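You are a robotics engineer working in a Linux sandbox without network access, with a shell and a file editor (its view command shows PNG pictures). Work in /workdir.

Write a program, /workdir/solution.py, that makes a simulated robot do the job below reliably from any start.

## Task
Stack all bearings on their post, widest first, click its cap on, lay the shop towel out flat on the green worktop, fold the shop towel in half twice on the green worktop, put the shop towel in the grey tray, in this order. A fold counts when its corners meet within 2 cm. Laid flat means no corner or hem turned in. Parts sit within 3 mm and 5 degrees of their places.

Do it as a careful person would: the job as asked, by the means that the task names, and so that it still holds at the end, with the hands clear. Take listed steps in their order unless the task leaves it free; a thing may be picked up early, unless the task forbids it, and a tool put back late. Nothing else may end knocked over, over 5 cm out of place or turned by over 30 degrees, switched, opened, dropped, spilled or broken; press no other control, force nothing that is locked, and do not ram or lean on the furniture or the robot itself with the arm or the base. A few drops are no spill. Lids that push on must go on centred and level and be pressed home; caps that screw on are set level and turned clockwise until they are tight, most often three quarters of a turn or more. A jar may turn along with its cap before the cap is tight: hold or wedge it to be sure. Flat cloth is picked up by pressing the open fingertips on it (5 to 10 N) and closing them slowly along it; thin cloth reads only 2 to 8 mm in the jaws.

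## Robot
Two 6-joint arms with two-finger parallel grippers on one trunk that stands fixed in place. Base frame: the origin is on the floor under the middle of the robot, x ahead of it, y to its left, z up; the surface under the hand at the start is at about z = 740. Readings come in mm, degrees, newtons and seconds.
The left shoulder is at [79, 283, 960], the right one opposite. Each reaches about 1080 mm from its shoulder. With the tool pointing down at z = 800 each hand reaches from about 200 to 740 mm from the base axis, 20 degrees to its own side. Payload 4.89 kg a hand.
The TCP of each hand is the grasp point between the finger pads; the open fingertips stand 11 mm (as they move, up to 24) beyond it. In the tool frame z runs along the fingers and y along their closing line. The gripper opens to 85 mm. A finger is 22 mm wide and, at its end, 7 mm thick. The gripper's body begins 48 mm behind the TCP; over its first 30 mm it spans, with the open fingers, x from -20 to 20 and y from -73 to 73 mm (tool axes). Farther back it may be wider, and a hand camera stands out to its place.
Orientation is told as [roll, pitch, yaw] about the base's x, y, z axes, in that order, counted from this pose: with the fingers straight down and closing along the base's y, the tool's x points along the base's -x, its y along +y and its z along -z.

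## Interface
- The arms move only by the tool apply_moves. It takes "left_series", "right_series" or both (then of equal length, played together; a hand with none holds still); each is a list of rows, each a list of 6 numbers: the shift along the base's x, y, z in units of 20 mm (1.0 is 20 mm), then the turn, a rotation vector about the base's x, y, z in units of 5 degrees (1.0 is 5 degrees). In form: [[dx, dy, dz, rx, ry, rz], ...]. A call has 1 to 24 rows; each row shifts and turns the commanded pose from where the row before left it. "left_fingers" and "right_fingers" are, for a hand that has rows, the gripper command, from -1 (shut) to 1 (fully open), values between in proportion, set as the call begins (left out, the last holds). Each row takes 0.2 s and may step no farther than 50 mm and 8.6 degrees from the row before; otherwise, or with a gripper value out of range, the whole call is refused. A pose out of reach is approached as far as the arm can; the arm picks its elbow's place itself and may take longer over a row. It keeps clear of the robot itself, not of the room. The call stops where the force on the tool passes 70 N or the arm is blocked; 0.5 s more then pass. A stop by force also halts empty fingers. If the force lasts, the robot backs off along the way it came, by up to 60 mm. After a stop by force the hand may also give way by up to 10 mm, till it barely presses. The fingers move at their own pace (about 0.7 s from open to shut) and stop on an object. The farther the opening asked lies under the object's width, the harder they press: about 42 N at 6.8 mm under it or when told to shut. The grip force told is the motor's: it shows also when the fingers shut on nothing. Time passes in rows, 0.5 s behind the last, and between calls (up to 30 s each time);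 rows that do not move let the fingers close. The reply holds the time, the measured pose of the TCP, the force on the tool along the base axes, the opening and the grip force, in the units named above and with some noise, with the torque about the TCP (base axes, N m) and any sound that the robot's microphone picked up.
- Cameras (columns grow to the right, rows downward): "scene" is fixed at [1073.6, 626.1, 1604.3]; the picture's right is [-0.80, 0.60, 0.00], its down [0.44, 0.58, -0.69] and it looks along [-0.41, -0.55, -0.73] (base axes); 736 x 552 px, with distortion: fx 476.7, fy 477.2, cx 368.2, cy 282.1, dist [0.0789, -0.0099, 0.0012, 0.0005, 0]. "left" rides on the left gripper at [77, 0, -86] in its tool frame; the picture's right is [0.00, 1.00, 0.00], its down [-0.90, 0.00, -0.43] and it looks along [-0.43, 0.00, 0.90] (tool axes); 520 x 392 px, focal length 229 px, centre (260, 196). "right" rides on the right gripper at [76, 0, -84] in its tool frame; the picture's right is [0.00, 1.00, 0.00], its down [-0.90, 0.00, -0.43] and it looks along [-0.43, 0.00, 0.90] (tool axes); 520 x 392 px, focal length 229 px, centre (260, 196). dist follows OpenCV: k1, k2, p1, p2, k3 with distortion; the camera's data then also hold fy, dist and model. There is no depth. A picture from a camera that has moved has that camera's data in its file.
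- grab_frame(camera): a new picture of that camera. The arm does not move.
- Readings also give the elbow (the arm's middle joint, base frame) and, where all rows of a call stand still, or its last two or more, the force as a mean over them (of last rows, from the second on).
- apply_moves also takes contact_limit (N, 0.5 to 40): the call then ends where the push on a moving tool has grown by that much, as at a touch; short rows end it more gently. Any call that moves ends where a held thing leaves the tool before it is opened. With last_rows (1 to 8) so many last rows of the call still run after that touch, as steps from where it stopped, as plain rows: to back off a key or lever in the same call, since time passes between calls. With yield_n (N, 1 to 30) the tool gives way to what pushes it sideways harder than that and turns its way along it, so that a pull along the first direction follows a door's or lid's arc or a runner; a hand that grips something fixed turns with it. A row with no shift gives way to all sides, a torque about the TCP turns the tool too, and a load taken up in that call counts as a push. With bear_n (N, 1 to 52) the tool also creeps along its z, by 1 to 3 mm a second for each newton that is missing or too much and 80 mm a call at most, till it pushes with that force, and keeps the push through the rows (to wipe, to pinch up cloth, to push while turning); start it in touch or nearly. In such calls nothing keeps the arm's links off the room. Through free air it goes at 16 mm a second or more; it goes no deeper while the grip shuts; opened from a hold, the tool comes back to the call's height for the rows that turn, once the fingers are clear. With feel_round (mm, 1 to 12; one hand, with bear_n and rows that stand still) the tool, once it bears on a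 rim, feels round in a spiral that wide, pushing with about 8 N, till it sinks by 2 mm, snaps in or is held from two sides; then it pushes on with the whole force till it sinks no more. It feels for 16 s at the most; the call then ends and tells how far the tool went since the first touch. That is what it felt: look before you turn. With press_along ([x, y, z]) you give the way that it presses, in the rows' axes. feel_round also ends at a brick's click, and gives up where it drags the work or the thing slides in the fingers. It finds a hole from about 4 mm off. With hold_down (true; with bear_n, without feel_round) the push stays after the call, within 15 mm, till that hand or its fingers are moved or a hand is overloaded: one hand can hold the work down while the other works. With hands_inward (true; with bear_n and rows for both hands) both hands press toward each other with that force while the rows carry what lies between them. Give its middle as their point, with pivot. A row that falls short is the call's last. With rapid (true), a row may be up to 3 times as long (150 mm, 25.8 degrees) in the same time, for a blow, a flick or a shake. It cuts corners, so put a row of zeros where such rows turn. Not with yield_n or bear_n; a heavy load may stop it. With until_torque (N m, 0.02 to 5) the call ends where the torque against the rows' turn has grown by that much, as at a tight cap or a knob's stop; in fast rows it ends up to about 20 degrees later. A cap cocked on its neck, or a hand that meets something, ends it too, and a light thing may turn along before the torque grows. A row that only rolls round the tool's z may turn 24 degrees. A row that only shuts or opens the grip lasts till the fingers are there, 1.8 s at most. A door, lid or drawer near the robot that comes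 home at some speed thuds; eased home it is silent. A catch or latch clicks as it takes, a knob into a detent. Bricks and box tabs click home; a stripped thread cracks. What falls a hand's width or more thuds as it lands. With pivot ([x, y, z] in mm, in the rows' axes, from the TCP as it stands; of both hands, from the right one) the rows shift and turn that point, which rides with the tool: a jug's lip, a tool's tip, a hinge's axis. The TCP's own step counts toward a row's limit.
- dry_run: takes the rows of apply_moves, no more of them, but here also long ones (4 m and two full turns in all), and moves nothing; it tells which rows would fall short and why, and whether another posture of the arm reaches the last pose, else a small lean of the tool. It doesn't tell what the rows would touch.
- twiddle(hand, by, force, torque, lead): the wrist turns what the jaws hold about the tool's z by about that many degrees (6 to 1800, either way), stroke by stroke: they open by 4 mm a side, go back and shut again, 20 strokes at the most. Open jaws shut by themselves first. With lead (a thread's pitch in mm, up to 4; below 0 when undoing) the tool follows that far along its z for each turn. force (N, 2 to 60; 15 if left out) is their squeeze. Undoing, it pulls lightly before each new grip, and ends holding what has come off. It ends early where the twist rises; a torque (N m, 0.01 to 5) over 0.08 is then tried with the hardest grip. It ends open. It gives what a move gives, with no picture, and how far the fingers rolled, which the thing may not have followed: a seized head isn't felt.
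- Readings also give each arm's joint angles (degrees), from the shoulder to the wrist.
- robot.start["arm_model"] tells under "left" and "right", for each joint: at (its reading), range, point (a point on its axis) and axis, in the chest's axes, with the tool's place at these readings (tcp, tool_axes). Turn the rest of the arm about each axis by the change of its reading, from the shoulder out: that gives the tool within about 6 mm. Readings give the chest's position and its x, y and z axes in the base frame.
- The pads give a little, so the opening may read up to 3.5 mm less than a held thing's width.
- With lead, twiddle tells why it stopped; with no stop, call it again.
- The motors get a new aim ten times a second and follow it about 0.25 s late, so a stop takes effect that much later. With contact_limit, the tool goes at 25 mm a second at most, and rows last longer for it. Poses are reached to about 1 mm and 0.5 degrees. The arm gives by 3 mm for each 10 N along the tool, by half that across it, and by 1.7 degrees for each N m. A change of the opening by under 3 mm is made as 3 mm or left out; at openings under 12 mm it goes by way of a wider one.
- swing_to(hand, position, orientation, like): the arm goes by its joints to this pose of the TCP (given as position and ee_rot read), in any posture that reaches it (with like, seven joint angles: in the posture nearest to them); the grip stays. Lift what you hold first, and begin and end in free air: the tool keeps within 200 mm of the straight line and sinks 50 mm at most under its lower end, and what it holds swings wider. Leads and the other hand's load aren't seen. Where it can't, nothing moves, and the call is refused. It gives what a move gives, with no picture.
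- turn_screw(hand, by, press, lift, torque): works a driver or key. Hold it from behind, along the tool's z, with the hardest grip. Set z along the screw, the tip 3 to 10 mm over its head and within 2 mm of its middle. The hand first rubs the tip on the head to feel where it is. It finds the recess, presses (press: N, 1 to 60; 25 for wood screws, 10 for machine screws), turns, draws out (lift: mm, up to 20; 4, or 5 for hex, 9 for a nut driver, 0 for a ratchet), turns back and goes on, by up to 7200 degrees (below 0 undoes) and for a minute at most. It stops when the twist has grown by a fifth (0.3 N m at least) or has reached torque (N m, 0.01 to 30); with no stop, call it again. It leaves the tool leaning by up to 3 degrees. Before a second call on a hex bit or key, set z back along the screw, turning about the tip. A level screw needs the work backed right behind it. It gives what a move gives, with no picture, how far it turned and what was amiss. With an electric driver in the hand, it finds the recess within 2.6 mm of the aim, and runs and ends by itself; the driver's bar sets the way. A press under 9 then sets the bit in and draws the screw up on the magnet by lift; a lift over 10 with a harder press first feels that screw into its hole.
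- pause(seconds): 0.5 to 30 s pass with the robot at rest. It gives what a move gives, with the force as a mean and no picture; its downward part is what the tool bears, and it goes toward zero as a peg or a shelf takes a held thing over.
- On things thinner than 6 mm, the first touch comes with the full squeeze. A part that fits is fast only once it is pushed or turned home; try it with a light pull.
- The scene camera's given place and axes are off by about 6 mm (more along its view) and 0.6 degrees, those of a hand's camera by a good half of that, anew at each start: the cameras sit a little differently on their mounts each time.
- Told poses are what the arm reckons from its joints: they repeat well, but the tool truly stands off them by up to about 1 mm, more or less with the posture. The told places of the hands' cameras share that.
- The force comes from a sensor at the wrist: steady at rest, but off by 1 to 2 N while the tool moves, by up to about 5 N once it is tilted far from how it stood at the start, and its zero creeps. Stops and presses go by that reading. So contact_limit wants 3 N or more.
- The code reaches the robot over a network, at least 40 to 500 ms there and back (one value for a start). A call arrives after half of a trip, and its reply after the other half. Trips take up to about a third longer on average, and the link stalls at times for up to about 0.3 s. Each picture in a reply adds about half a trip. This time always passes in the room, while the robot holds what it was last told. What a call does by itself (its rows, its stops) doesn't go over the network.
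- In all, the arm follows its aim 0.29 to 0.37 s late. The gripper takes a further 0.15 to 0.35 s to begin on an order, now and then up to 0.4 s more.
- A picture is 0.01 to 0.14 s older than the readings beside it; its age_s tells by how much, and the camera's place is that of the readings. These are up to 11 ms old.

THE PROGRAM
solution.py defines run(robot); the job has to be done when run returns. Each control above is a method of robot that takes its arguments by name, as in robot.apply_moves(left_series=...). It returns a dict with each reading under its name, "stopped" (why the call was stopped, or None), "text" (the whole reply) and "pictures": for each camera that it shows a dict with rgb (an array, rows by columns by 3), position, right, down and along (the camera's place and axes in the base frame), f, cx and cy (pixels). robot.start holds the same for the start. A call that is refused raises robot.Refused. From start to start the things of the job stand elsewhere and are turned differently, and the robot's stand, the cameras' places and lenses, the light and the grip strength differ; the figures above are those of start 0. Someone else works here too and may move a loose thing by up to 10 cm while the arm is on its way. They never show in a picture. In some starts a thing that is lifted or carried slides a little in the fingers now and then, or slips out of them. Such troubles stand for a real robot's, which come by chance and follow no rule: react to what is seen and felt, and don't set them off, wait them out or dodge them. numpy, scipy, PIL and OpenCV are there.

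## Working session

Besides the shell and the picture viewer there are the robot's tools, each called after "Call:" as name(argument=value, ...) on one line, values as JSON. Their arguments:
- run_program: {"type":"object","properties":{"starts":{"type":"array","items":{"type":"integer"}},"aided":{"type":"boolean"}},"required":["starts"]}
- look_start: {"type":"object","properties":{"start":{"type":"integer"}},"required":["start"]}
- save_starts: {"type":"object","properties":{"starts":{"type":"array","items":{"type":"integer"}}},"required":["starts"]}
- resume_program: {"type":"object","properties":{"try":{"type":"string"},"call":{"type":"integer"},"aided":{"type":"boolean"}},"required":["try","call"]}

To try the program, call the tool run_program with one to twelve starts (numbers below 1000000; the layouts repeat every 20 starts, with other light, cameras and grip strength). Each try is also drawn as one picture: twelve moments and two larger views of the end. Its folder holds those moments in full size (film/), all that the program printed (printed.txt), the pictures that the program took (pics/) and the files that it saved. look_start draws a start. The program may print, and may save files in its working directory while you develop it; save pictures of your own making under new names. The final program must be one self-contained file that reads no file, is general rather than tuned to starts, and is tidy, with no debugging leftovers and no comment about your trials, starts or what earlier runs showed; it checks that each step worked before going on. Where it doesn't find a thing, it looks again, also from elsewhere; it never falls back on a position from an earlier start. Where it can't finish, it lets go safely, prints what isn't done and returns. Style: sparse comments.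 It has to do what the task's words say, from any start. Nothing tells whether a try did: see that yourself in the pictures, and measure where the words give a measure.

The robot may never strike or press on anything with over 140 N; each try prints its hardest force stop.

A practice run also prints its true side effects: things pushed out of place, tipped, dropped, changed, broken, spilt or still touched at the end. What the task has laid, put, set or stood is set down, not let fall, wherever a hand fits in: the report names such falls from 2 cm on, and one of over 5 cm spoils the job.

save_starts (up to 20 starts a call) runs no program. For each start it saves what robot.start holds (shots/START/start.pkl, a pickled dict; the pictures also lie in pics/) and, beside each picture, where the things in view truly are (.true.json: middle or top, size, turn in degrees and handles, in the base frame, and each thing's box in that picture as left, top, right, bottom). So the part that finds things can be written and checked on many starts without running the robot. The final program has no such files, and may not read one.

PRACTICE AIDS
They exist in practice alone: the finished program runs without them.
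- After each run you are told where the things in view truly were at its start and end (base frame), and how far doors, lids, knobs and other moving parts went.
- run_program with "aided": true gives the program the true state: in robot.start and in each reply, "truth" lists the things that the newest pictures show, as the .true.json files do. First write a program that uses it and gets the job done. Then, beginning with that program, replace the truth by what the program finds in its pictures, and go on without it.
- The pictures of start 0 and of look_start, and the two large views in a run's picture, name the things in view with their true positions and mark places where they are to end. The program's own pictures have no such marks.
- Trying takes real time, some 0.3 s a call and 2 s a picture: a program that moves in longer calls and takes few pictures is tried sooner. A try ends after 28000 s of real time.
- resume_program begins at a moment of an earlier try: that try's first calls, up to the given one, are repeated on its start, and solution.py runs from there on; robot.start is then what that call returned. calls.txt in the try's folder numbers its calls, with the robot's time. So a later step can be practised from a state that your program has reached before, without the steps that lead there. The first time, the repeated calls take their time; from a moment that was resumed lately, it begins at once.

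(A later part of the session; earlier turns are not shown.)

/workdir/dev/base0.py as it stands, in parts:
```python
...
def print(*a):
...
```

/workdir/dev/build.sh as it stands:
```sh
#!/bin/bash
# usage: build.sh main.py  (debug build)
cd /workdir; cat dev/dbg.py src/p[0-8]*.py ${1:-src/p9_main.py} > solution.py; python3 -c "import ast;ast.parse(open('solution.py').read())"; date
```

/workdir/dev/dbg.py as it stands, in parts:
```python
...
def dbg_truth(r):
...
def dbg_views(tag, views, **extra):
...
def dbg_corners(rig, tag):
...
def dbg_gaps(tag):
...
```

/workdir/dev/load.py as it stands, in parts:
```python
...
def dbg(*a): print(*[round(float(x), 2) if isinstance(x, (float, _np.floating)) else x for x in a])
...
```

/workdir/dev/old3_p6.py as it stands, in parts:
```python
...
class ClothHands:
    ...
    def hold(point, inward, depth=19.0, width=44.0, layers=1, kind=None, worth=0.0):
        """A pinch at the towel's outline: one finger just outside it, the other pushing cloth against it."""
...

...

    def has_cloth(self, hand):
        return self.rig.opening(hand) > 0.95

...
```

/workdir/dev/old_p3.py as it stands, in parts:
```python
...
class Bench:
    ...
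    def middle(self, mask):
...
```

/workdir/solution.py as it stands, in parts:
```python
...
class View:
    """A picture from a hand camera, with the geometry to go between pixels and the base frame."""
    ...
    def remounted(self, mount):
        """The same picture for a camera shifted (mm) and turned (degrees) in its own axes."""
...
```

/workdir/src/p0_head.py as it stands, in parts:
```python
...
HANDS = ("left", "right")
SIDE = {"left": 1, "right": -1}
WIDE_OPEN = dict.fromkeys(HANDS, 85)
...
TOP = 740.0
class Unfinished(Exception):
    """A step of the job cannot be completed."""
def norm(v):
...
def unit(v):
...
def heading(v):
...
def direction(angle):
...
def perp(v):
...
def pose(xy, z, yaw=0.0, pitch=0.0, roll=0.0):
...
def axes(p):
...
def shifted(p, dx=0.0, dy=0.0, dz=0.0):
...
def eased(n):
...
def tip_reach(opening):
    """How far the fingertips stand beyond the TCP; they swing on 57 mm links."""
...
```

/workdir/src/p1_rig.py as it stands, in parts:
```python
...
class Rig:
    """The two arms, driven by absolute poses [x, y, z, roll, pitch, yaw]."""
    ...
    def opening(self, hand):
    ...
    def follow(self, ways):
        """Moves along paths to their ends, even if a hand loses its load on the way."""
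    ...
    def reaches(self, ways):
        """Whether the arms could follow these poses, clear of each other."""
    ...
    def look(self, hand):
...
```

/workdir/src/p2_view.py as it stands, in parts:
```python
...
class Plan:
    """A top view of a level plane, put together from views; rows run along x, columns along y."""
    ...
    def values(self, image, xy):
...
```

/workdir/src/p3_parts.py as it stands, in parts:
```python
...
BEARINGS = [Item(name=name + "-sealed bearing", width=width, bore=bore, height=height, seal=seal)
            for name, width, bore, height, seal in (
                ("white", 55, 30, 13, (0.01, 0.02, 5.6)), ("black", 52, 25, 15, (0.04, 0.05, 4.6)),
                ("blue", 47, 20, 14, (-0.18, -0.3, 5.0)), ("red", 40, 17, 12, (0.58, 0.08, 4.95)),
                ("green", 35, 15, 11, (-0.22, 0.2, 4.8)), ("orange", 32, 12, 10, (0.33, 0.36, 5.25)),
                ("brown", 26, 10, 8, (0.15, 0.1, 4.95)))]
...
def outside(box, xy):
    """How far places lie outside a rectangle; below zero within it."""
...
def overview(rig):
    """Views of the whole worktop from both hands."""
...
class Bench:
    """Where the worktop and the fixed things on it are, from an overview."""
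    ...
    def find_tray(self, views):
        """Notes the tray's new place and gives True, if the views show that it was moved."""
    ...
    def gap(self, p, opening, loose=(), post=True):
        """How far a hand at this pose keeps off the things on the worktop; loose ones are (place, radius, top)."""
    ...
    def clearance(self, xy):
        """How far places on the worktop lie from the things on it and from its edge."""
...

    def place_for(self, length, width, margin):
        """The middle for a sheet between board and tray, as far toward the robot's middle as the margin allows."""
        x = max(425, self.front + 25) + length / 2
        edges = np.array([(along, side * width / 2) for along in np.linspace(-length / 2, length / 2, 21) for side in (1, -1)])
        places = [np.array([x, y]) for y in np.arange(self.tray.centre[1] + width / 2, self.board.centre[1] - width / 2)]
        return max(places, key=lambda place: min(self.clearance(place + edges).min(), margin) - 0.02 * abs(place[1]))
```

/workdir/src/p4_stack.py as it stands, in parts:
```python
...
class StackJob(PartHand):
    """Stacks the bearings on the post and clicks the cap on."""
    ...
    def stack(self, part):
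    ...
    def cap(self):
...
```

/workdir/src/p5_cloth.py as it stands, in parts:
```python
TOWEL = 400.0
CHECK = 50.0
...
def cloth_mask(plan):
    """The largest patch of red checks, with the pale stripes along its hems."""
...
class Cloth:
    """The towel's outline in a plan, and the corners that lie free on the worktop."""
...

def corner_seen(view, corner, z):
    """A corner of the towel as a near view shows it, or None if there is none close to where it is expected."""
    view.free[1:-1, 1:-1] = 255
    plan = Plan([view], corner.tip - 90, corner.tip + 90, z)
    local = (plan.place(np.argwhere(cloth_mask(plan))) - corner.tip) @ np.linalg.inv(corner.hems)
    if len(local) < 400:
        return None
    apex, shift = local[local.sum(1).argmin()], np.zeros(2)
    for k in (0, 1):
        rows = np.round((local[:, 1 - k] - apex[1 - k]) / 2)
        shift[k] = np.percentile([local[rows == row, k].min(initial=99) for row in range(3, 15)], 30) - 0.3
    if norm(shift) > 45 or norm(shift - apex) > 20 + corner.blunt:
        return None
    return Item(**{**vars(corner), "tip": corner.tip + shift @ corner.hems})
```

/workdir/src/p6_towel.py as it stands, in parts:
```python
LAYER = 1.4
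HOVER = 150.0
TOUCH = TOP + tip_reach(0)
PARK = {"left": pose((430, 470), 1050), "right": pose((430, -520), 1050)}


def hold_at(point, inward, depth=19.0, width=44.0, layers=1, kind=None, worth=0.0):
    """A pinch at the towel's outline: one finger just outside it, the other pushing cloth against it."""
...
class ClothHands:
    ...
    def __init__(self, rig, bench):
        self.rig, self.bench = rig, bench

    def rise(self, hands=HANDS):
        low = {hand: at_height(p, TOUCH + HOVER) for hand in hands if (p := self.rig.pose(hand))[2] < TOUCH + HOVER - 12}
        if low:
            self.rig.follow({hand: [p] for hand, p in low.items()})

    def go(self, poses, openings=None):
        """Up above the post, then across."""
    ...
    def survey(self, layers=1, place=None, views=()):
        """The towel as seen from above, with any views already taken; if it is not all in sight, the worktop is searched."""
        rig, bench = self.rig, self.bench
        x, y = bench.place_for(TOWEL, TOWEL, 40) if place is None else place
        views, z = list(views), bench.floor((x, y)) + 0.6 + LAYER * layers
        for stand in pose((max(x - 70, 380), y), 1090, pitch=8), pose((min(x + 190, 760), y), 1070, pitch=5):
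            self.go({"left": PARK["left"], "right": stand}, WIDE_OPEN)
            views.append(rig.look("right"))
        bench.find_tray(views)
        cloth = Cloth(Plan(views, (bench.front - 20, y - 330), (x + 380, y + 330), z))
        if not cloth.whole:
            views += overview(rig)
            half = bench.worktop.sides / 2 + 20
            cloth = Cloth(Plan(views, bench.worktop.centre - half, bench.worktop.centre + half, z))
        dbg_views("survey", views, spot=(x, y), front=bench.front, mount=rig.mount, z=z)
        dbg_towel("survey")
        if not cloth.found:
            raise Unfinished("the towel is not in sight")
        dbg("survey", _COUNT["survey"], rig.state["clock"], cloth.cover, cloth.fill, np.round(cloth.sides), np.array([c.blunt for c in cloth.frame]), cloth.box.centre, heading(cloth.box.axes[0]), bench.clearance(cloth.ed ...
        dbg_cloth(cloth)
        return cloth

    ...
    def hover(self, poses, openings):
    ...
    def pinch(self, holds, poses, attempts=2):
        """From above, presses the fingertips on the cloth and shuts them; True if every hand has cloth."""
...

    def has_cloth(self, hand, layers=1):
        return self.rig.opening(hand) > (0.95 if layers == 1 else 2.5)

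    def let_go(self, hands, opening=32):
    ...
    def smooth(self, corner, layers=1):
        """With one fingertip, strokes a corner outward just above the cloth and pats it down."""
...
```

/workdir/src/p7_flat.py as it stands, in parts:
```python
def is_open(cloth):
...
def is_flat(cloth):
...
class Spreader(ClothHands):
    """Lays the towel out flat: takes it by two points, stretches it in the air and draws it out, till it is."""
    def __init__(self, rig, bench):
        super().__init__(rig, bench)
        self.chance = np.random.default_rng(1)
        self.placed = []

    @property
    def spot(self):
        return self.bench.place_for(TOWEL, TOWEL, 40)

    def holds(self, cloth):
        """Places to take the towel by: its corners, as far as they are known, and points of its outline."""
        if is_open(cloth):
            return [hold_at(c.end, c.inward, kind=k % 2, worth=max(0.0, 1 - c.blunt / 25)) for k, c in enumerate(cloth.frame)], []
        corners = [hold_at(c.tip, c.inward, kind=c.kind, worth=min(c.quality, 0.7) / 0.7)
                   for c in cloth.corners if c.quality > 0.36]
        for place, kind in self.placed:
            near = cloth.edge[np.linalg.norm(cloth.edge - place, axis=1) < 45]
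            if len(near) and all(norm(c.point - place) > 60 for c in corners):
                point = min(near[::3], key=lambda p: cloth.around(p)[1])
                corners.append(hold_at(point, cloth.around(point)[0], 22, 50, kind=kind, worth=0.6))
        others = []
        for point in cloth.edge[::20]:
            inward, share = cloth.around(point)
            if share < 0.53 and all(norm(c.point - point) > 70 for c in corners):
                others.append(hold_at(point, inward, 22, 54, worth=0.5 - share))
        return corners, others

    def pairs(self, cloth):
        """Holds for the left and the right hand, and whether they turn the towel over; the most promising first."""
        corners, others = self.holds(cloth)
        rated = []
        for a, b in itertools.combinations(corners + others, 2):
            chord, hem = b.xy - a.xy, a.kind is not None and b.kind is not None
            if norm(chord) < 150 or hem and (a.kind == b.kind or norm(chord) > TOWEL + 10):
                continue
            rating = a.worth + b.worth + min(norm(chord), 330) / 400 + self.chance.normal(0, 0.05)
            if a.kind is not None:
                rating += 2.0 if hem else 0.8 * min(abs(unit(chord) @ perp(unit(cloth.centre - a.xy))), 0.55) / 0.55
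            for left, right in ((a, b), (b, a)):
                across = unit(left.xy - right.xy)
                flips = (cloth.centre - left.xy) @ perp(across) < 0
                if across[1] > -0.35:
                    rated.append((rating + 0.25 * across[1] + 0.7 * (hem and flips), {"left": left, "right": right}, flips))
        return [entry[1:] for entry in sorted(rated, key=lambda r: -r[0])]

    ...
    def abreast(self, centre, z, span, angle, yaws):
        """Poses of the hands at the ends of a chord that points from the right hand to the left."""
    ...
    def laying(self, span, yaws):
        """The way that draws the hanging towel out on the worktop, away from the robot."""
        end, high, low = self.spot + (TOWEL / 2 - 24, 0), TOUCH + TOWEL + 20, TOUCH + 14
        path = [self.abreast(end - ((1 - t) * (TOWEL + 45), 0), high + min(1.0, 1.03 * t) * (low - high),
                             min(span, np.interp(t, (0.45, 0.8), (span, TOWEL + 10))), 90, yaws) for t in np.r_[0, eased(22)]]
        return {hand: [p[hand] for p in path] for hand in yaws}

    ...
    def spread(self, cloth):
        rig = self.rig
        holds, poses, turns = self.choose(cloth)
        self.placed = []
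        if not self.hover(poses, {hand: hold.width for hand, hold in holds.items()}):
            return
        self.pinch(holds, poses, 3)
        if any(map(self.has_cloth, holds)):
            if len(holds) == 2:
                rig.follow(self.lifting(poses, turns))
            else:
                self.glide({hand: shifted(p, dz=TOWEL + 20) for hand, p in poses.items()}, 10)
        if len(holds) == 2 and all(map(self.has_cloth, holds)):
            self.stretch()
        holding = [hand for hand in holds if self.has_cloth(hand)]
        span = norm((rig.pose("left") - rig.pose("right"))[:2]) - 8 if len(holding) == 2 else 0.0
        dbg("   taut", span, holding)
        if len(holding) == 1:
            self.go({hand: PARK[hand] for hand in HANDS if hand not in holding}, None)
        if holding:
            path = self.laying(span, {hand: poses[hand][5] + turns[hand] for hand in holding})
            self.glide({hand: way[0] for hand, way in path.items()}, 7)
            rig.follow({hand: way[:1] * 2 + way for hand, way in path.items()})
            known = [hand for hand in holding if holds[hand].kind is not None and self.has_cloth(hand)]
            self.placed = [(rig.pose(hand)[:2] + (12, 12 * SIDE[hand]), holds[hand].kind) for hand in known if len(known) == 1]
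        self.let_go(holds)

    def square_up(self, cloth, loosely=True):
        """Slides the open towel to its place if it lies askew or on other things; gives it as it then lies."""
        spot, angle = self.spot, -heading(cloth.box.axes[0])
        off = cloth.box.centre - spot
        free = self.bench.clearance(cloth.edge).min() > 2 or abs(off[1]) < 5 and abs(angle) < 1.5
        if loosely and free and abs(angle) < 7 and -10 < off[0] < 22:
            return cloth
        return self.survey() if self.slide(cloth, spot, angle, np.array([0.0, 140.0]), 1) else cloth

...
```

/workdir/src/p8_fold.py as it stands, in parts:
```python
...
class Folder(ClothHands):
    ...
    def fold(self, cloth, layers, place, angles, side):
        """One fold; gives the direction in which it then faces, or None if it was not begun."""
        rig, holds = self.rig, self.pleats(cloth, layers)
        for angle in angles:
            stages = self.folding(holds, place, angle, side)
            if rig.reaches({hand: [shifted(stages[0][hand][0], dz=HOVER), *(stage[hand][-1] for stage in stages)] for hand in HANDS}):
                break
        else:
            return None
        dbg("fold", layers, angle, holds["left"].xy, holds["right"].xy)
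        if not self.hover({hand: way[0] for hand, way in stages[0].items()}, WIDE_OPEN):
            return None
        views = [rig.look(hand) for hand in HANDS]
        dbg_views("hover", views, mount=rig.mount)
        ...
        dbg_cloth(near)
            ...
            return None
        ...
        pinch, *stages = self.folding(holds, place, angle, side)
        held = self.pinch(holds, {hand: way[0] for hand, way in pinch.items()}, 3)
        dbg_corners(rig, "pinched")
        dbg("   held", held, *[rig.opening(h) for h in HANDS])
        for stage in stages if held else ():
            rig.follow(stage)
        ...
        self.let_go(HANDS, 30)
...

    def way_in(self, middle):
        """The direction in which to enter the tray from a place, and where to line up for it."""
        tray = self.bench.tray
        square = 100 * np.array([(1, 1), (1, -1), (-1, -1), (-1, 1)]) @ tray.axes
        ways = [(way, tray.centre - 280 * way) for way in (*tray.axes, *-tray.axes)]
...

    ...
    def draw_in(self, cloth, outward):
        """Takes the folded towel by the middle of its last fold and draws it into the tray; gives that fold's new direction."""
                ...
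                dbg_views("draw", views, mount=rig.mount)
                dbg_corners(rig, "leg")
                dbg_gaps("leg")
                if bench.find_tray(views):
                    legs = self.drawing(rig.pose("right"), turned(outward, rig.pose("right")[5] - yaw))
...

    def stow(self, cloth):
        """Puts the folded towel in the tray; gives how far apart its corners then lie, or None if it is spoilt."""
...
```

View /workdir/pics/m.png

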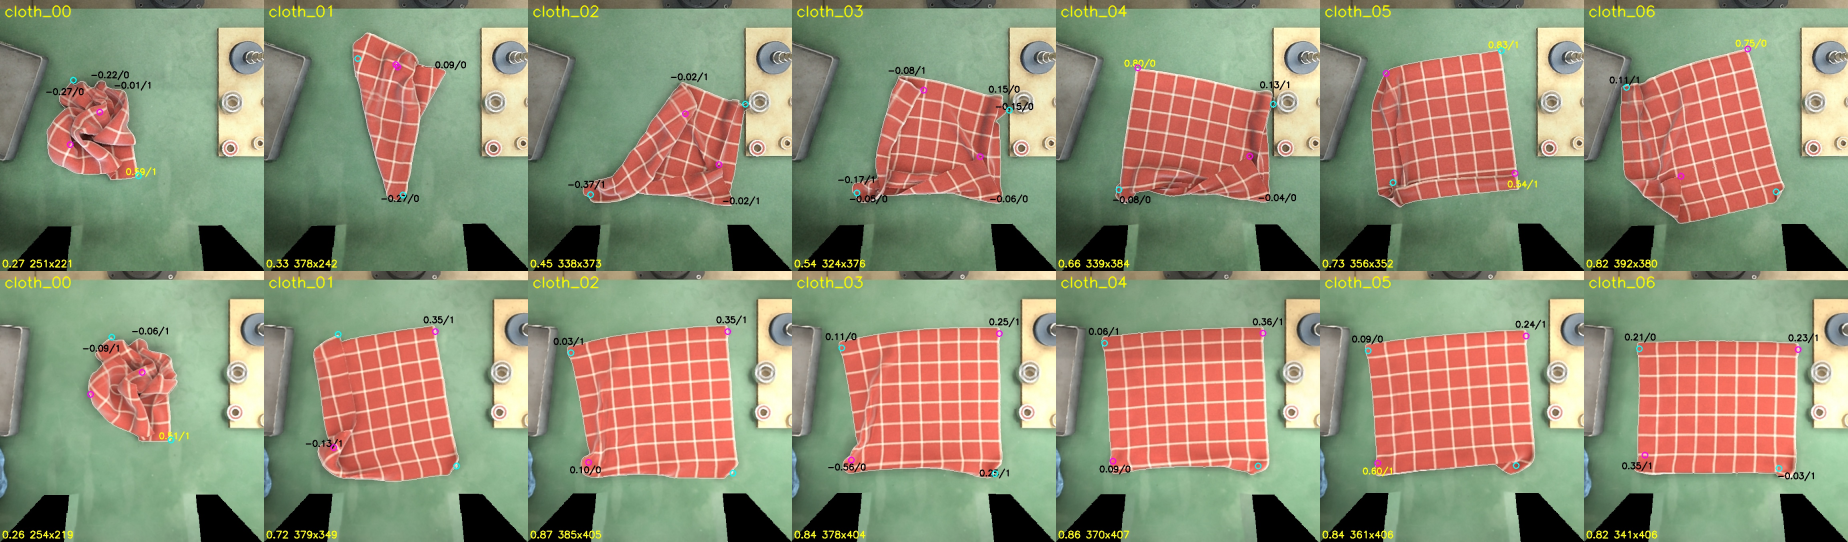

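```bash
cd /workdir && cp -r src dev/src_ctx7 && python3 - <<'EOF'
import re
p='src/p3_parts.py'; s=open(p).read()
i=s.index('    def place_for(self')
s=s[:i]+'''    def place_for(self, x, outline):
        """A place for an outline between board and tray, as far toward the robot's middle as a margin allows."""
        edges = np.vstack([np.linspace(a, b, 20) for a, b in zip(outline, np.roll(outline, 1, 0))])
        places = [np.array([x, y]) for y in np.arange(self.tray.centre[1] + 170, self.board.centre[1] - 140)]
        return max(places, key=lambda place: min(self.clearance(place + edges).min(), 40) - 0.02 * abs(place[1]))
'''
open(p,'w').write(s)

p='src/p5_cloth.py'; s=open(p).read()
i=s.index('def corner_seen(')
s=s[:i]+'''def middle_of_side(view, point, inward, z):
    """Where the towel's middle stripe meets its outline, near a guess, as a close view shows it; or None."""
    plan, along = Plan([view], point - 110, point + 110, z), perp(inward)
    offsets, depths = np.arange(-22, 22.1, 0.5), np.arange(14.0, 60, 2)[:, None]
    green = np.log(cv2.GaussianBlur(plan.rgb[..., 1], (0, 0), 0.8) + 20)
    on, before, behind = (np.array([plan.values(green, point + (offsets[:, None, None] + stripe + aside) * along + depths * inward)
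                                    for stripe in (-CHECK, 0, CHECK)]) for aside in (0, -7, 7))
    fit = (on - np.maximum(before, behind)).mean((0, 2))
    stripe, steps = point + offsets[fit.argmax()] * along, np.arange(-30.0, 30)
    inside = plan.values(cloth_mask(plan) * 1.0, stripe + steps[:, None, None] * inward + np.c_[-25:26:5] * along).mean(1) > 0.5
    dbg("   stripe", offsets[fit.argmax()], fit.max() * 100, steps[inside.argmax()])
    return stripe + steps[inside.argmax()] * inward if fit.max() > 0.03 and inside[-1] and not inside[0] else None
'''
open(p,'w').write(s)

p='src/p6_towel.py'; s=open(p).read()
s=s.replace('''        self.rig, self.bench = rig, bench

    def rise''','''        self.rig, self.bench = rig, bench

    @property
    def spot(self):
        """Where the open towel is to lie."""
        return self.bench.place_for(max(425, self.bench.front + 25) + TOWEL / 2, TOWEL / 2 * SQUARE)

    def rise''')
s=s.replace("x, y = bench.place_for(TOWEL, TOWEL, 40) if place is None else place","x, y = self.spot if place is None else place")
s=s.replace('''    def has_cloth(self, hand, layers=1):
        return self.rig.opening(hand) > (0.95 if layers == 1 else 2.5)''','''    def has_cloth(self, hand):
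        return self.rig.opening(hand) > 0.95''')
s=s.replace('TOUCH = TOP + tip_reach(0)\n','TOUCH = TOP + tip_reach(0)\nSQUARE = np.array([(1, 1), (1, -1), (-1, -1), (-1, 1)])\n')
open(p,'w').write(s)

p='src/p7_flat.py'; s=open(p).read()
s=s.replace('''        self.placed = []

    @property
    def spot(self):
        return self.bench.place_for(TOWEL, TOWEL, 40)
''','''        self.placed, self.released = [], []
        self.doubt = 0.05
''')
s=s.replace('''        if is_open(cloth):
            return [hold_at(c.end, c.inward, kind=k % 2, worth=max(0.0, 1 - c.blunt / 25)) for k, c in enumerate(cloth.frame)], []
        corners = [hold_at(c.tip, c.inward, kind=c.kind, worth=min(c.quality, 0.7) / 0.7)
                   for c in cloth.corners if c.quality > 0.36]
''','''        corners = [hold_at(c.tip, c.inward, kind=c.kind, worth=min(c.quality, 0.7) / 0.7)
                   for c in cloth.corners if c.quality > 0.36]
        if is_open(cloth):
            sure = [any(norm(hold.point - c.tip) < 20 for hold in corners) for c in cloth.frame]
            return [hold_at(c.end, c.inward, kind=k % 2, worth=max(0.0, 0.7 - c.blunt / 35) + 0.3 * sure[k])
                    for k, c in enumerate(cloth.frame)], []
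''')
s=s.replace('''min(norm(chord), 330) / 400 + self.chance.normal(0, 0.05)
''','''min(norm(chord), 330) / 400
            rating -= 1.2 * (sum(any(norm(hold.xy - place) < 60 for place in self.released) for hold in (a, b)) == 2)
''')
s=s.replace('''                    rated.append((rating + 0.25 * across[1] + 0.7 * (hem and flips), {"left": left, "right": right}, flips))
''','''                    bonus = 0.25 * across[1] + flips * (0.7 * hem + luck) + self.chance.normal(0, 0.05)
                    rated.append((rating + bonus, {"left": left, "right": right}, flips))
''')
s=s.replace('''        rated = []
        for a, b in itertools.combinations(corners + others, 2):''','''        rated, luck = [], self.chance.normal(0, self.doubt)
        for a, b in itertools.combinations(corners + others, 2):''')
s=s.replace('''        """The way that draws the hanging towel out on the worktop, away from the robot."""
        end, high, low = self.spot + (TOWEL / 2 - 24, 0), TOUCH + TOWEL + 20, TOUCH + 14
        path = [self.abreast(end - ((1 - t) * (TOWEL + 45), 0), high + min(1.0, 1.03 * t) * (low - high),
                             min(span, np.interp(t, (0.45, 0.8), (span, TOWEL + 10))), 90, yaws) for t in np.r_[0, eased(22)]]
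''','''        """The way that draws the hanging towel out, away from the robot; it is shallow where the hem lands."""
        end = self.spot + (TOWEL / 2 - 24, 0)
        path = [self.abreast(end - ((1 - t) * (TOWEL + 60), 0),
                             TOUCH + np.interp(t, (0, 0.03, 0.27, 0.98), (TOWEL + 20, TOWEL + 2, TOWEL - 52, 14)),
                             min(span, np.interp(t, (0.45, 0.8), (span, TOWEL + 10))), 90, yaws) for t in np.r_[0, eased(22)]]
''')
s=s.replace('''        self.placed = []
        if not self.hover''','''        self.placed, self.released = [], []
        self.doubt = min(self.doubt + 0.12, 0.9)
        if not self.hover''')
s=s.replace('''            known = [hand''','''            self.released = [rig.pose(hand)[:2] for hand in holding]
            known = [hand''')
i=s.index('    def square_up(')
s=s[:i]+'''    def in_place(self, cloth):
        return (is_open(cloth) and self.bench.clearance(cloth.edge).min() > -12
                and norm(cloth.box.centre - self.spot) < 60 and abs(heading(cloth.box.axes[0])) < 12)

    def flatten(self, tries):
        """Gives the towel as it lies flat."""
        for _ in range(tries):
            cloth = self.survey()
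            for pinched, limit in ((self.released, 6.0), ((), 9.5)):
                rough = [c for c in cloth.frame if c.blunt > limit or any(norm(c.tip - place) < 70 for place in pinched)]
                if rough and self.in_place(cloth):
                    self.go(PARK)
                    for corner in rough:
                        self.smooth(corner)
                    cloth = self.survey()
            if self.in_place(cloth) and is_flat(cloth):
                return cloth
            self.spread(cloth)
        raise Unfinished("the towel does not lie flat")
'''
open(p,'w').write(s)

p='src/p8_fold.py'; s=open(p).read()
i=s.index('    def way_in(')
head='''

PLEAT = 56.0
HANG = 218.0


def has_size(cloth, length, width):
    """Whether the towel lies as a clean rectangle of about this size."""
    sides = np.sort(cloth.box.sides)
    return abs(sides[1] - length) < 30 and abs(sides[0] - width) < 30 and cloth.fill > 0.86


class Folder(ClothHands):
    """Folds the towel by taking up the line of the fold and laying the hanging halves down; then puts it in the tray."""

    @staticmethod
    def middles(cloth, layers):
        """The middles of two opposite sides, the long ones if there are such; the left one first."""
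        corners = [corner.tip for corner in cloth.frame]
        if layers > 1 and cloth.box.sides[1] > cloth.box.sides[0]:
            corners = corners[1:] + corners[:1]
        return sorted([(corners[1] + corners[2]) / 2, (corners[0] + corners[3]) / 2], key=lambda middle: -middle[1])

    @staticmethod
    def pleats(left, right, layers):
        inset = 15 if layers == 1 else 22
        return {"left": hold_at(left, unit(right - left), inset, PLEAT, layers),
                "right": hold_at(right, unit(left - right), inset, PLEAT, layers)}

    @staticmethod
    def either_end(middle, lift, span, angle):
        return {hand: pose(middle + SIDE[hand] * span / 2 * direction(angle), TOUCH + lift, angle - 90 - 90 * SIDE[hand])
                for hand in HANDS}

    def landing(self, way, width):
        """Where a fold of this width is to lie, with room to lay it down in a direction."""
        swept = np.array([(105 if ahead > 0 else -190) * way + side * width / 2 * perp(way) for ahead, side in SQUARE])
        return self.bench.place_for(max(585, self.bench.front + 25 - swept[:, 0].min()), swept)

    def folding(self, holds, place, angle, way):
        """Stages of a fold: the pinch, up, round to an angle, and down in a direction so that it ends at a place."""
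        chord = holds["left"].xy - holds["right"].xy
        start, first, span = holds["right"].xy + chord / 2, heading(chord), norm(chord)
        above = place - 205 * way
        stages = ([(start, 0.0, first)], [(start, 14 + t * (HANG - 14), first) for t in eased(12)],
                  [(start + t * (above - start), HANG, first + t * (angle - first)) for t in np.r_[eased(16), 1, 1]],
                  [(above + run * way, np.interp(run, (0, 25, 145, 268), (HANG, 186, 135, 16)), angle) for run in 275 * eased(24)])
        stages = [[self.either_end(middle, lift, span, turn) for middle, lift, turn in stage] for stage in stages]
        return [{hand: [poses[hand] for poses in stage] for hand in HANDS} for stage in stages]

    def fold(self, cloth, layers):
        """One fold; gives where it then lies and which way it faces, or None if the towel was not taken up."""
        rig, holds = self.rig, self.pleats(*self.middles(cloth, layers), layers)
        for angle, side in ((165, -1), (150, -1), (135, -1)) if layers == 1 else ((150, 1), (135, 1), (110, 1)):
            way = direction(angle + 90 * side)
            place = self.landing(way, TOWEL / layers + 10)
            stages = self.folding(holds, place, angle, way)
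            poses = {hand: stages[0][hand][0] for hand in HANDS}
            if all(self.bench.gap(p, PLEAT) > -3 for p in poses.values()) and rig.reaches(
                    {hand: [shifted(poses[hand], dz=HOVER), *(stage[hand][-1] for stage in stages)] for hand in HANDS}):
                break
        else:
            return None
        dbg("fold", layers, angle, holds["left"].xy, holds["right"].xy, place)
        if not self.hover(poses, WIDE_OPEN):
            return None
        views, z = [rig.look(hand) for hand in HANDS], TOP + 0.6 + LAYER * layers
        dbg_views("hover", views, mount=rig.mount, holds=holds, z=z)
        near = Cloth(Plan(views, cloth.centre - 300, cloth.centre + 300, z))
        middles = [middle_of_side(view, hold.point, hold.inward, z) for view, hold in zip(views, holds.values())]
        if not near.found or norm(near.centre - cloth.centre) > 18 or any(middle is None for middle in middles):
            return None
        holds = self.pleats(*middles, layers)
        pinch, *stages = self.folding(holds, place, angle, way)
        held = self.pinch(holds, {hand: way[0] for hand, way in pinch.items()}, 3)
        dbg("   held", held, *[rig.opening(h) for h in HANDS])
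        for stage in stages if held else ():
            rig.follow(stage)
            dbg_corners(rig, "stage")
        self.let_go(HANDS, 30)
        return (place, way) if held else None

    def halve(self, cloth, layers):
        """Folds once; gives the towel as it then lies and the way its fold faces, or None if it did not come out right."""
        for _ in range(3):
            done = self.fold(cloth, layers)
            if done:
                cloth = self.survey(2 * layers, done[0])
                dbg_gaps("fold%d" % layers)
                return (cloth, done[1]) if has_size(cloth, TOWEL / layers, TOWEL / 2) else None
            cloth = self.survey(layers, cloth.centre)
            if not (is_flat(cloth) if layers == 1 else has_size(cloth, TOWEL, TOWEL / 2)):
                break
        return None

'''
s=head+s[i:]
s=s.replace("square = 100 * np.array([(1, 1), (1, -1), (-1, -1), (-1, 1)]) @ tray.axes","square = TOWEL / 4 * SQUARE @ tray.axes")
i=s.index('    def stow(')
s=s[:i]+'''    def stow(self, cloth, outward):
        """Puts the folded towel in the tray; True if it then lies there, still folded."""
        rig, bench = self.rig, self.bench
        for _ in range(4):
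            self.go({"right": pose(bench.tray.centre + (40, 0), 1060, pitch=15)}, {"right": 85})
            bench.find_tray([rig.look("right")])
            outward = self.draw_in(cloth, outward)
            place = rig.pose("right")[:2] - 70 * outward
            self.go({"right": pose(place + (40, 0), TOUCH + HOVER, pitch=15)}, {"right": 85})
            cloth = self.survey(4, place, [rig.look("right")])
            dbg_gaps("tray")
            if not has_size(cloth, TOWEL / 2, TOWEL / 2):
                return False
            dbg("   in tray", outside(bench.tray, cloth.edge).max())
            if outside(bench.tray, cloth.edge).max() < 0:
                return True
        return False
'''
s=s.replace('''            dbg_corners(rig, "pinched")
            dbg_gaps("pinched")
''','').replace('''                dbg_corners(rig, "leg")
                dbg_gaps("leg")
''','''                dbg_gaps("leg")
''')
s=s.replace('held = self.pinch(holds, {hand: way[0] for hand, way in pinch.items()}, 3)','held = self.pinch(holds, {hand: pinch[hand][0] for hand in HANDS}, 3)')
open(p,'w').write(s)
EOF
cat > src/p9_main.py <<'EOF'


def stack_and_cap(rig):
    job = StackJob(rig, Bench(overview(rig)))
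    for part in BEARINGS:
        job.stack(part)
    job.cap()
    job.rise()


def put_towel_away(rig):
    """Lays the towel out, folds it twice and stows it; begins anew if a step does not come out right."""
    bench = Bench(overview(rig))
    spreader, folder = Spreader(rig, bench), Folder(rig, bench)
    for _ in range(6):
        half = folder.halve(spreader.flatten(14), 1)
        quarter = half and folder.halve(half[0], 2)
        if quarter and folder.stow(*quarter):
            return
        spreader.spread(spreader.survey())
    raise Unfinished("the towel is not folded in the tray")


def run(robot):
    rig = Rig(robot)
    try:
        stack_and_cap(rig)
        put_towel_away(rig)
    except (Unfinished, robot.Refused) as reason:
        print("Not done:", reason)
EOF
cat > dev/m50.py <<'EOF'
def run(robot):
    import traceback
    dbg(time.time()); dbg_truth(robot.start)
    rig = Rig(robot)
    try:
        job = StackJob(rig, Bench(overview(rig)))
        for part in BEARINGS: job.stack(part)
        job.cap(); job.rise()
        dbg('STACKED', rig.state['clock'], time.time())
    except Exception as e:
        dbg('UNFINISHED', traceback.format_exc())
    try:
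        bench = Bench(overview(rig))
        spreader, folder = Spreader(rig, bench), Folder(rig, bench)
        cloth = spreader.flatten(7); dbg('FLAT', rig.state['clock'], time.time())
        r = folder.halve(cloth, 1); dbg('HALF', bool(r))
        r = r and folder.halve(r[0], 2); dbg('QUARTER', bool(r))
        r = r and folder.stow(*r); dbg('STOWED', r)
    except Exception as e:
        dbg('UNFINISHED', traceback.format_exc())
    dbg('END', rig.state['clock'], time.time())
EOF
cat dev/load.py dev/smoke.py dev/fake.py | head -150; ls runs/027_start16
```

```text
import glob,sys,os,re
sys.path.insert(0,'/workdir/dev')
from mont import mont
exec(open('/workdir/dev/dbg.py').read())
def dbg(*a): print(*[round(float(x), 2) if isinstance(x, (float, _np.floating)) else x for x in a])
exec(''.join(open(f).read() for f in sorted(glob.glob('/workdir/src/p*.py'))))
import pickle,sys,glob,numpy as np
sys.path.insert(0,'/workdir/dev')
from fake import Fake
R='/workdir/runs/013_start16/'
g={}; exec(open('/workdir/solution.py').read(),g)
L=lambda f: pickle.load(open(R+f+'.pkl','rb'))[0]['views']
class F(Fake):
    seq=[0,1,2,3,4,5,6]; k=0; mid=0; hov=0
    def apply_moves(s,**kw):
        r=Fake.apply_moves(s,**kw)
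        for h in('left','right'):
            if r[h+'_opening']==2: r[h+'_opening']=3.2
        return r
    def grab_frame(s,camera):
        i=int(camera=='right'); p=np.array(s.s[camera+'_position']); import inspect
        names=[f.function for f in inspect.stack()]
        if 'overview' in names: v=min(L('overview_00')[i::2],key=lambda v:np.linalg.norm(v[1][:3]-p))
        elif 'survey' in names:
            first=abs(p[2]-1090)<1; v=L('survey_%02d'%min(s.k,6))[1-first]; s.k+=not first
        elif 'fold' in names:
            n=0 if s.k<5 else 1
            v=min([L('hover_%02d'%n)[i]]+[L('mid_%02d'%(3*n+j))[i] for j in range(3)],key=lambda v:np.linalg.norm(v[1][:3]-p))
        else: v=L('survey_%02d'%min(s.k,6))[0]
        return {'pictures':{camera:v[0]},'truth':s.start['truth']}
g['run'](F(16,[R+'survey_00.pkl']))
import pickle,sys,os,numpy as np,itertools
from scipy.spatial.transform import Rotation as Ro
os.makedirs('/tmp/fake',exist_ok=True); os.chdir('/tmp/fake'); open('log.txt','w')
class Fake:
    class Refused(Exception): pass
    def __init__(s,start,files):
        s.start=pickle.load(open(f'/workdir/shots/{start}/start.pkl','rb')); s.s={k:v for k,v in s.start.items() if k!='pictures'}
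        s.sv=[pickle.load(open(f,'rb')) for f in files]; s.k=0; s.n=0; s.start['truth']=list(s.sv[0][1].values())
    def check(s,kw):
        n={len(kw[h+'_series']) for h in('left','right') if h+'_series' in kw}; assert len(n)==1 and 1<=n.pop()<=24,kw
    def dry_run(s,**kw): s.check(kw); return {'text':'ok'}
    def apply_moves(s,**kw):
        s.check(kw); s.s=dict(s.s); s.s['stopped']=None; s.s['text']=''
        for h in('left','right'):
            if h+'_fingers' in kw: assert h+'_series' in kw; s.s[h+'_opening']=max(2,(kw[h+'_fingers']+1)*42.5)
            for r in kw.get(h+'_series',[]):
                r=np.array(r); m=3 if kw.get('rapid') else 1
                assert np.linalg.norm(r[:3])*20<=50*m and np.linalg.norm(r[3:])*5<=8.6*m,r
                s.s[h+'_position']=list(np.array(s.s[h+'_position'])+r[:3]*20)
                s.s[h+'_ee_rot']=list((Ro.from_rotvec(r[3:]*5,degrees=True)*Ro.from_euler('xyz',s.s[h+'_ee_rot'],degrees=True)).as_euler('xyz',degrees=True))
                p=s.s[h+'_position']; sg=1 if h=='left' else -1; a=np.array(p[:2])-(60,420*sg)
                s.s[h+'_joint angles']=[-sg*(np.degrees(np.arctan2(a[1],a[0]))+sg*np.degrees(np.arcsin(min(.9,127/np.linalg.norm(a)))))]+[0]*6
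        s.s['clock']+=1; return s.s
    def grab_frame(s,camera):
        p=s.s['right_position']
        if camera=='right' and abs(p[2]-1090)<1: s.k=min(s.k+1,len(s.sv)); i=0
        else: i=1
        d,T=s.sv[max(s.k-1,0)]
        return {'pictures':{camera:d['views'][i][0]},'truth':list(T.values())}
if __name__=='__main__':
    g={}; exec(open('/workdir/solution.py').read(),g)
    g['run'](Fake(int(sys.argv[1]),['/workdir/'+f for f in sys.argv[2:]]))
calls.txt
cloth_00.jpg
cloth_01.jpg
cloth_02.jpg
cloth_03.jpg
cloth_04.jpg
cloth_05.jpg
cloth_06.jpg
draw_00.pkl
draw_01.pkl
draw_02.pkl
draw_03.pkl
film
film.png
hover_00.pkl
hover_01.pkl
log.txt
overview_00.pkl
pics
printed.txt
solution.py
survey_00.pkl
survey_01.pkl
survey_02.pkl
survey_03.pkl
survey_04.pkl
```

```bash
cd /workdir && grep -E "^fold|near|TRUE survey" runs/027_start16/log.txt | cut -c1-200; cat > dev/t_stripe.py <<'EOF'
exec(open('/workdir/dev/load.py').read())
R='/workdir/runs/027_start16/'
def views(f):
    d,T=pickle.load(open(R+f+'.pkl','rb'))
    return d,T
for n,(sv,layers) in enumerate((('survey_01',1),('survey_02',2))):
    d,T=views(sv); V=[View(*v).remounted(d['mount']['right']) for v in d['views']]
    x,y=d['spot']; c=Cloth(Plan(V,(d['front']-20,y-330),(x+380,y+330),d['z']))
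    m=Folder.middles(c,layers); H=Folder.pleats(*m,layers)
    d,T=views('hover_%02d'%n); V=[View(*v).remounted(d['mount'][h]) for v,h in zip(d['views'],HANDS)]
    near=Cloth(Plan(V,c.centre-300,c.centre+300,TOP+.6+LAYER*layers)); print('near',near.centre-c.centre)
    print(T['shop towel']['own_corners'])
    for v,h in zip(V,H.values()): print(h.point, middle_of_side(v,h.point,h.inward,TOP+.6+LAYER*layers))
EOF
python3 dev/t_stripe.py
cat > dev/smoke.py <<'EOF'
import pickle,sys,glob,numpy as np
sys.path.insert(0,'/workdir/dev')
from fake import Fake
R='/workdir/runs/027_start16/'
g={}; exec(open('/workdir/solution.py').read(),g)
L=lambda f: pickle.load(open(R+f+'.pkl','rb'))[0]['views']
class F(Fake):
    k=0
    def grab_frame(s,camera):
        i=int(camera=='right'); import inspect
        if camera=='scene': return {'truth':s.start['truth']}
        p=np.array(s.s[camera+'_position'])
        names=[f.function for f in inspect.stack()]
        if 'overview' in names: v=min(L('overview_00')[i::2],key=lambda v:np.linalg.norm(v[1][:3]-p))
        elif 'survey' in names:
            first=abs(p[2]-1090)<1
            n=4 if 'stow' in names else (2+(s.k>1) if 'halve' in names else 1)
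            v=L('survey_%02d'%n)[-1-first]
        elif 'fold' in names:
            v=L('hover_%02d'%min(s.k,1))[i]; s.k+=i
        else: v=L('draw_00')[i]
        return {'pictures':{camera:v[0]},'truth':s.start['truth']}
g['StackJob'].stack=lambda *a: None; g['StackJob'].cap=lambda *a: None
g['has_size']=lambda *a: True
g['run'](F(16,[R+'survey_00.pkl']))
EOF
dev/build.sh dev/m50.py && time python3 dev/smoke.py; grep -v "^      mv" /tmp/fake/log.txt | cut -c1-200 | head -70
```

```text
   TRUE survey [[822, -246, 758], [436, -265, 741], [431, 131, 741], [821, 124, 754]] 0.99 758.0
   TRUE survey [[826, -255, 749], [436, -265, 741], [431, 132, 741], [822, 125, 754]] 0.99 754.0
fold 1 165 [629.2 121.2] [ 632.6 -247.8]
   near [628.6 118.5] [ 639.8 -244.8] [390.20637836394184, 401.1694532943974, 392.9052942557073, 406.8453830034528]
   TRUE survey [[766, -189, 741], [742, -234, 741], [368, -101, 741], [411, -74, 741]] 0.54 761.0
fold 2 150 [618.   14.5] [ 562.7 -158.2]
   near [608.2  13.9] [ 565.5 -156.3] [198.89146984681466, 402.817988375621, 208.11737205274582, 410.4161733000869]
   TRUE survey [[646, 86, 741], [739, -36, 742], [720, -29, 741], [630, 30, 743]] 0.31 780.0
   TRUE survey [[607, -324, 776], [717, -413, 767], [714, -406, 745], [612, -361, 755]] 0.27 784.0
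near [1.  0.4]
[[826.0, -255.0, 749.0], [436.0, -265.0, 741.0], [431.0, 132.0, 741.0], [822.0, 125.0, 754.0]]
   stripe -2.5 49.63 5.0
[629.1 135.2] [626.7 130.2]
   stripe 1.0 53.23 5.0
[ 632.7 -261.8] [ 631.7 -256.8]
near [-1.1 -0.1]
[[766.0, -189.0, 741.0], [742.0, -234.0, 741.0], [368.0, -101.0, 741.0], [411.0, -74.0, 741.0]]
   stripe -4.5 47.25 3.0
[622.3  27.8] [617.1  26.3]
   stripe 5.5 49.84 1.0
[ 558.4 -171.5] [ 553.5 -168.9]
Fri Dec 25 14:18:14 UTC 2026
1798208295.2
   post [471.6 241.5 763. ] 0.21
STACKED 3.0 1798208297.82
   post [471.6 241.5 763. ] 0.21
   tray [ 586.8 -476.5    1.2] [ 587.3 -478.3] 20.28 [ 587.3 -478.3] 20.28 False
   TRUE survey [[822, -246, 758], [436, -265, 741], [431, 131, 741], [821, 124, 754]] 0.99 758.0
survey 0 8.0 0.98 0.98 [400. 401. 395. 396.] [0.8 4.8 5.6 2.7] [628.9 -65.9] 0.35 42.12
FLAT 8.0 1798208300.82
fold 1 165 [628.  119.3] [ 631.8 -247.9] [620.2  -4.5]
   stripe -1.0 49.67 4.0
   stripe 0.0 53.22 6.0
   held True 2 2
   TRUE stage [[822, -246, 758], [436, -265, 741], [431, 131, 741], [821, 124, 754]] 0.99 758.0
   TRUE stage [[822, -246, 758], [436, -265, 741], [431, 131, 741], [821, 124, 754]] 0.99 758.0
   TRUE stage [[822, -246, 758], [436, -265, 741], [431, 131, 741], [821, 124, 754]] 0.99 758.0
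   tray [ 586.8 -476.5    1.2] [ 587.5 -478.5] 20.33 [ 587.5 -478.5] 20.33 False
   TRUE survey [[822, -246, 758], [436, -265, 741], [431, 131, 741], [821, 124, 754]] 0.99 758.0
survey 1 21.0 0.3 0.79 [241. 399.  68. 214.] [10.3 27.8 67.3  0. ] [606.1 -37.7] -25.83 81.06
GAPS fold1 [370. 387. 390. 396. 543. 547.] 0.99
HALF True
fold 2 150 [511.7 -10.3] [ 643.2 -210.6] [585.  -81.5]
   stripe -4.0 -6.91 -30.0
   stripe 20.0 -4.09 -30.0
   tray [ 586.8 -476.5    1.2] [ 587.5 -478.5] 20.33 [ 587.5 -478.5] 20.33 False
   TRUE survey [[822, -246, 758], [436, -265, 741], [431, 131, 741], [821, 124, 754]] 0.99 758.0
survey 2 24.0 0.3 0.79 [242. 413.  80. 214.] [ 9.9 29.3 79.6  0. ] [606.  -37.8] -25.83 80.95
fold 2 150 [511.9  -9.5] [ 642.7 -217. ] [585.  -81.5]
   stripe -4.0 -6.89 -30.0
   stripe 10.0 -2.36 -30.0
   tray [ 586.8 -476.5    1.2] [ 587.5 -478.5] 20.33 [ 587.5 -478.5] 20.33 False
   TRUE survey [[822, -246, 758], [436, -265, 741], [431, 131, 741], [821, 124, 754]] 0.99 758.0
survey 3 27.0 0.3 0.79 [242. 413.  80. 214.] [ 9.9 29.3 79.6  0. ] [606.  -37.8] -25.83 80.95
fold 2 150 [511.9  -9.5] [ 642.7 -217. ] [585.  -81.5]
   stripe -4.0 -6.9 -30.0
   stripe 10.0 -2.36 -30.0
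   tray [ 586.8 -476.5    1.2] [ 587.5 -478.5] 20.33 [ 587.5 -478.5] 20.33 False
   TRUE survey [[822, -246, 758], [436, -265, 741], [431, 131, 741], [821, 124, 754]] 0.99 758.0
survey 4 30.0 0.3 0.79 [242. 413.  80. 214.] [ 9.9 29.3 79.6  0. ] [606.  -37.8] -25.83 80.95
QUARTER False
STOWED None
END 30.0 1798208303.95
real	0m9.644s
user	0m9.691s
sys	0m0.523s
```

```bash
cd /workdir && sed -i 's/if fit.max() > 0.03 and inside/if fit.max() > 0.1 and inside/' src/p5_cloth.py && dev/build.sh dev/m50.py && (python3 -m pyflakes solution.py 2>/dev/null | head -20)
```

```text
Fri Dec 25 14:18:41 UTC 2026
```

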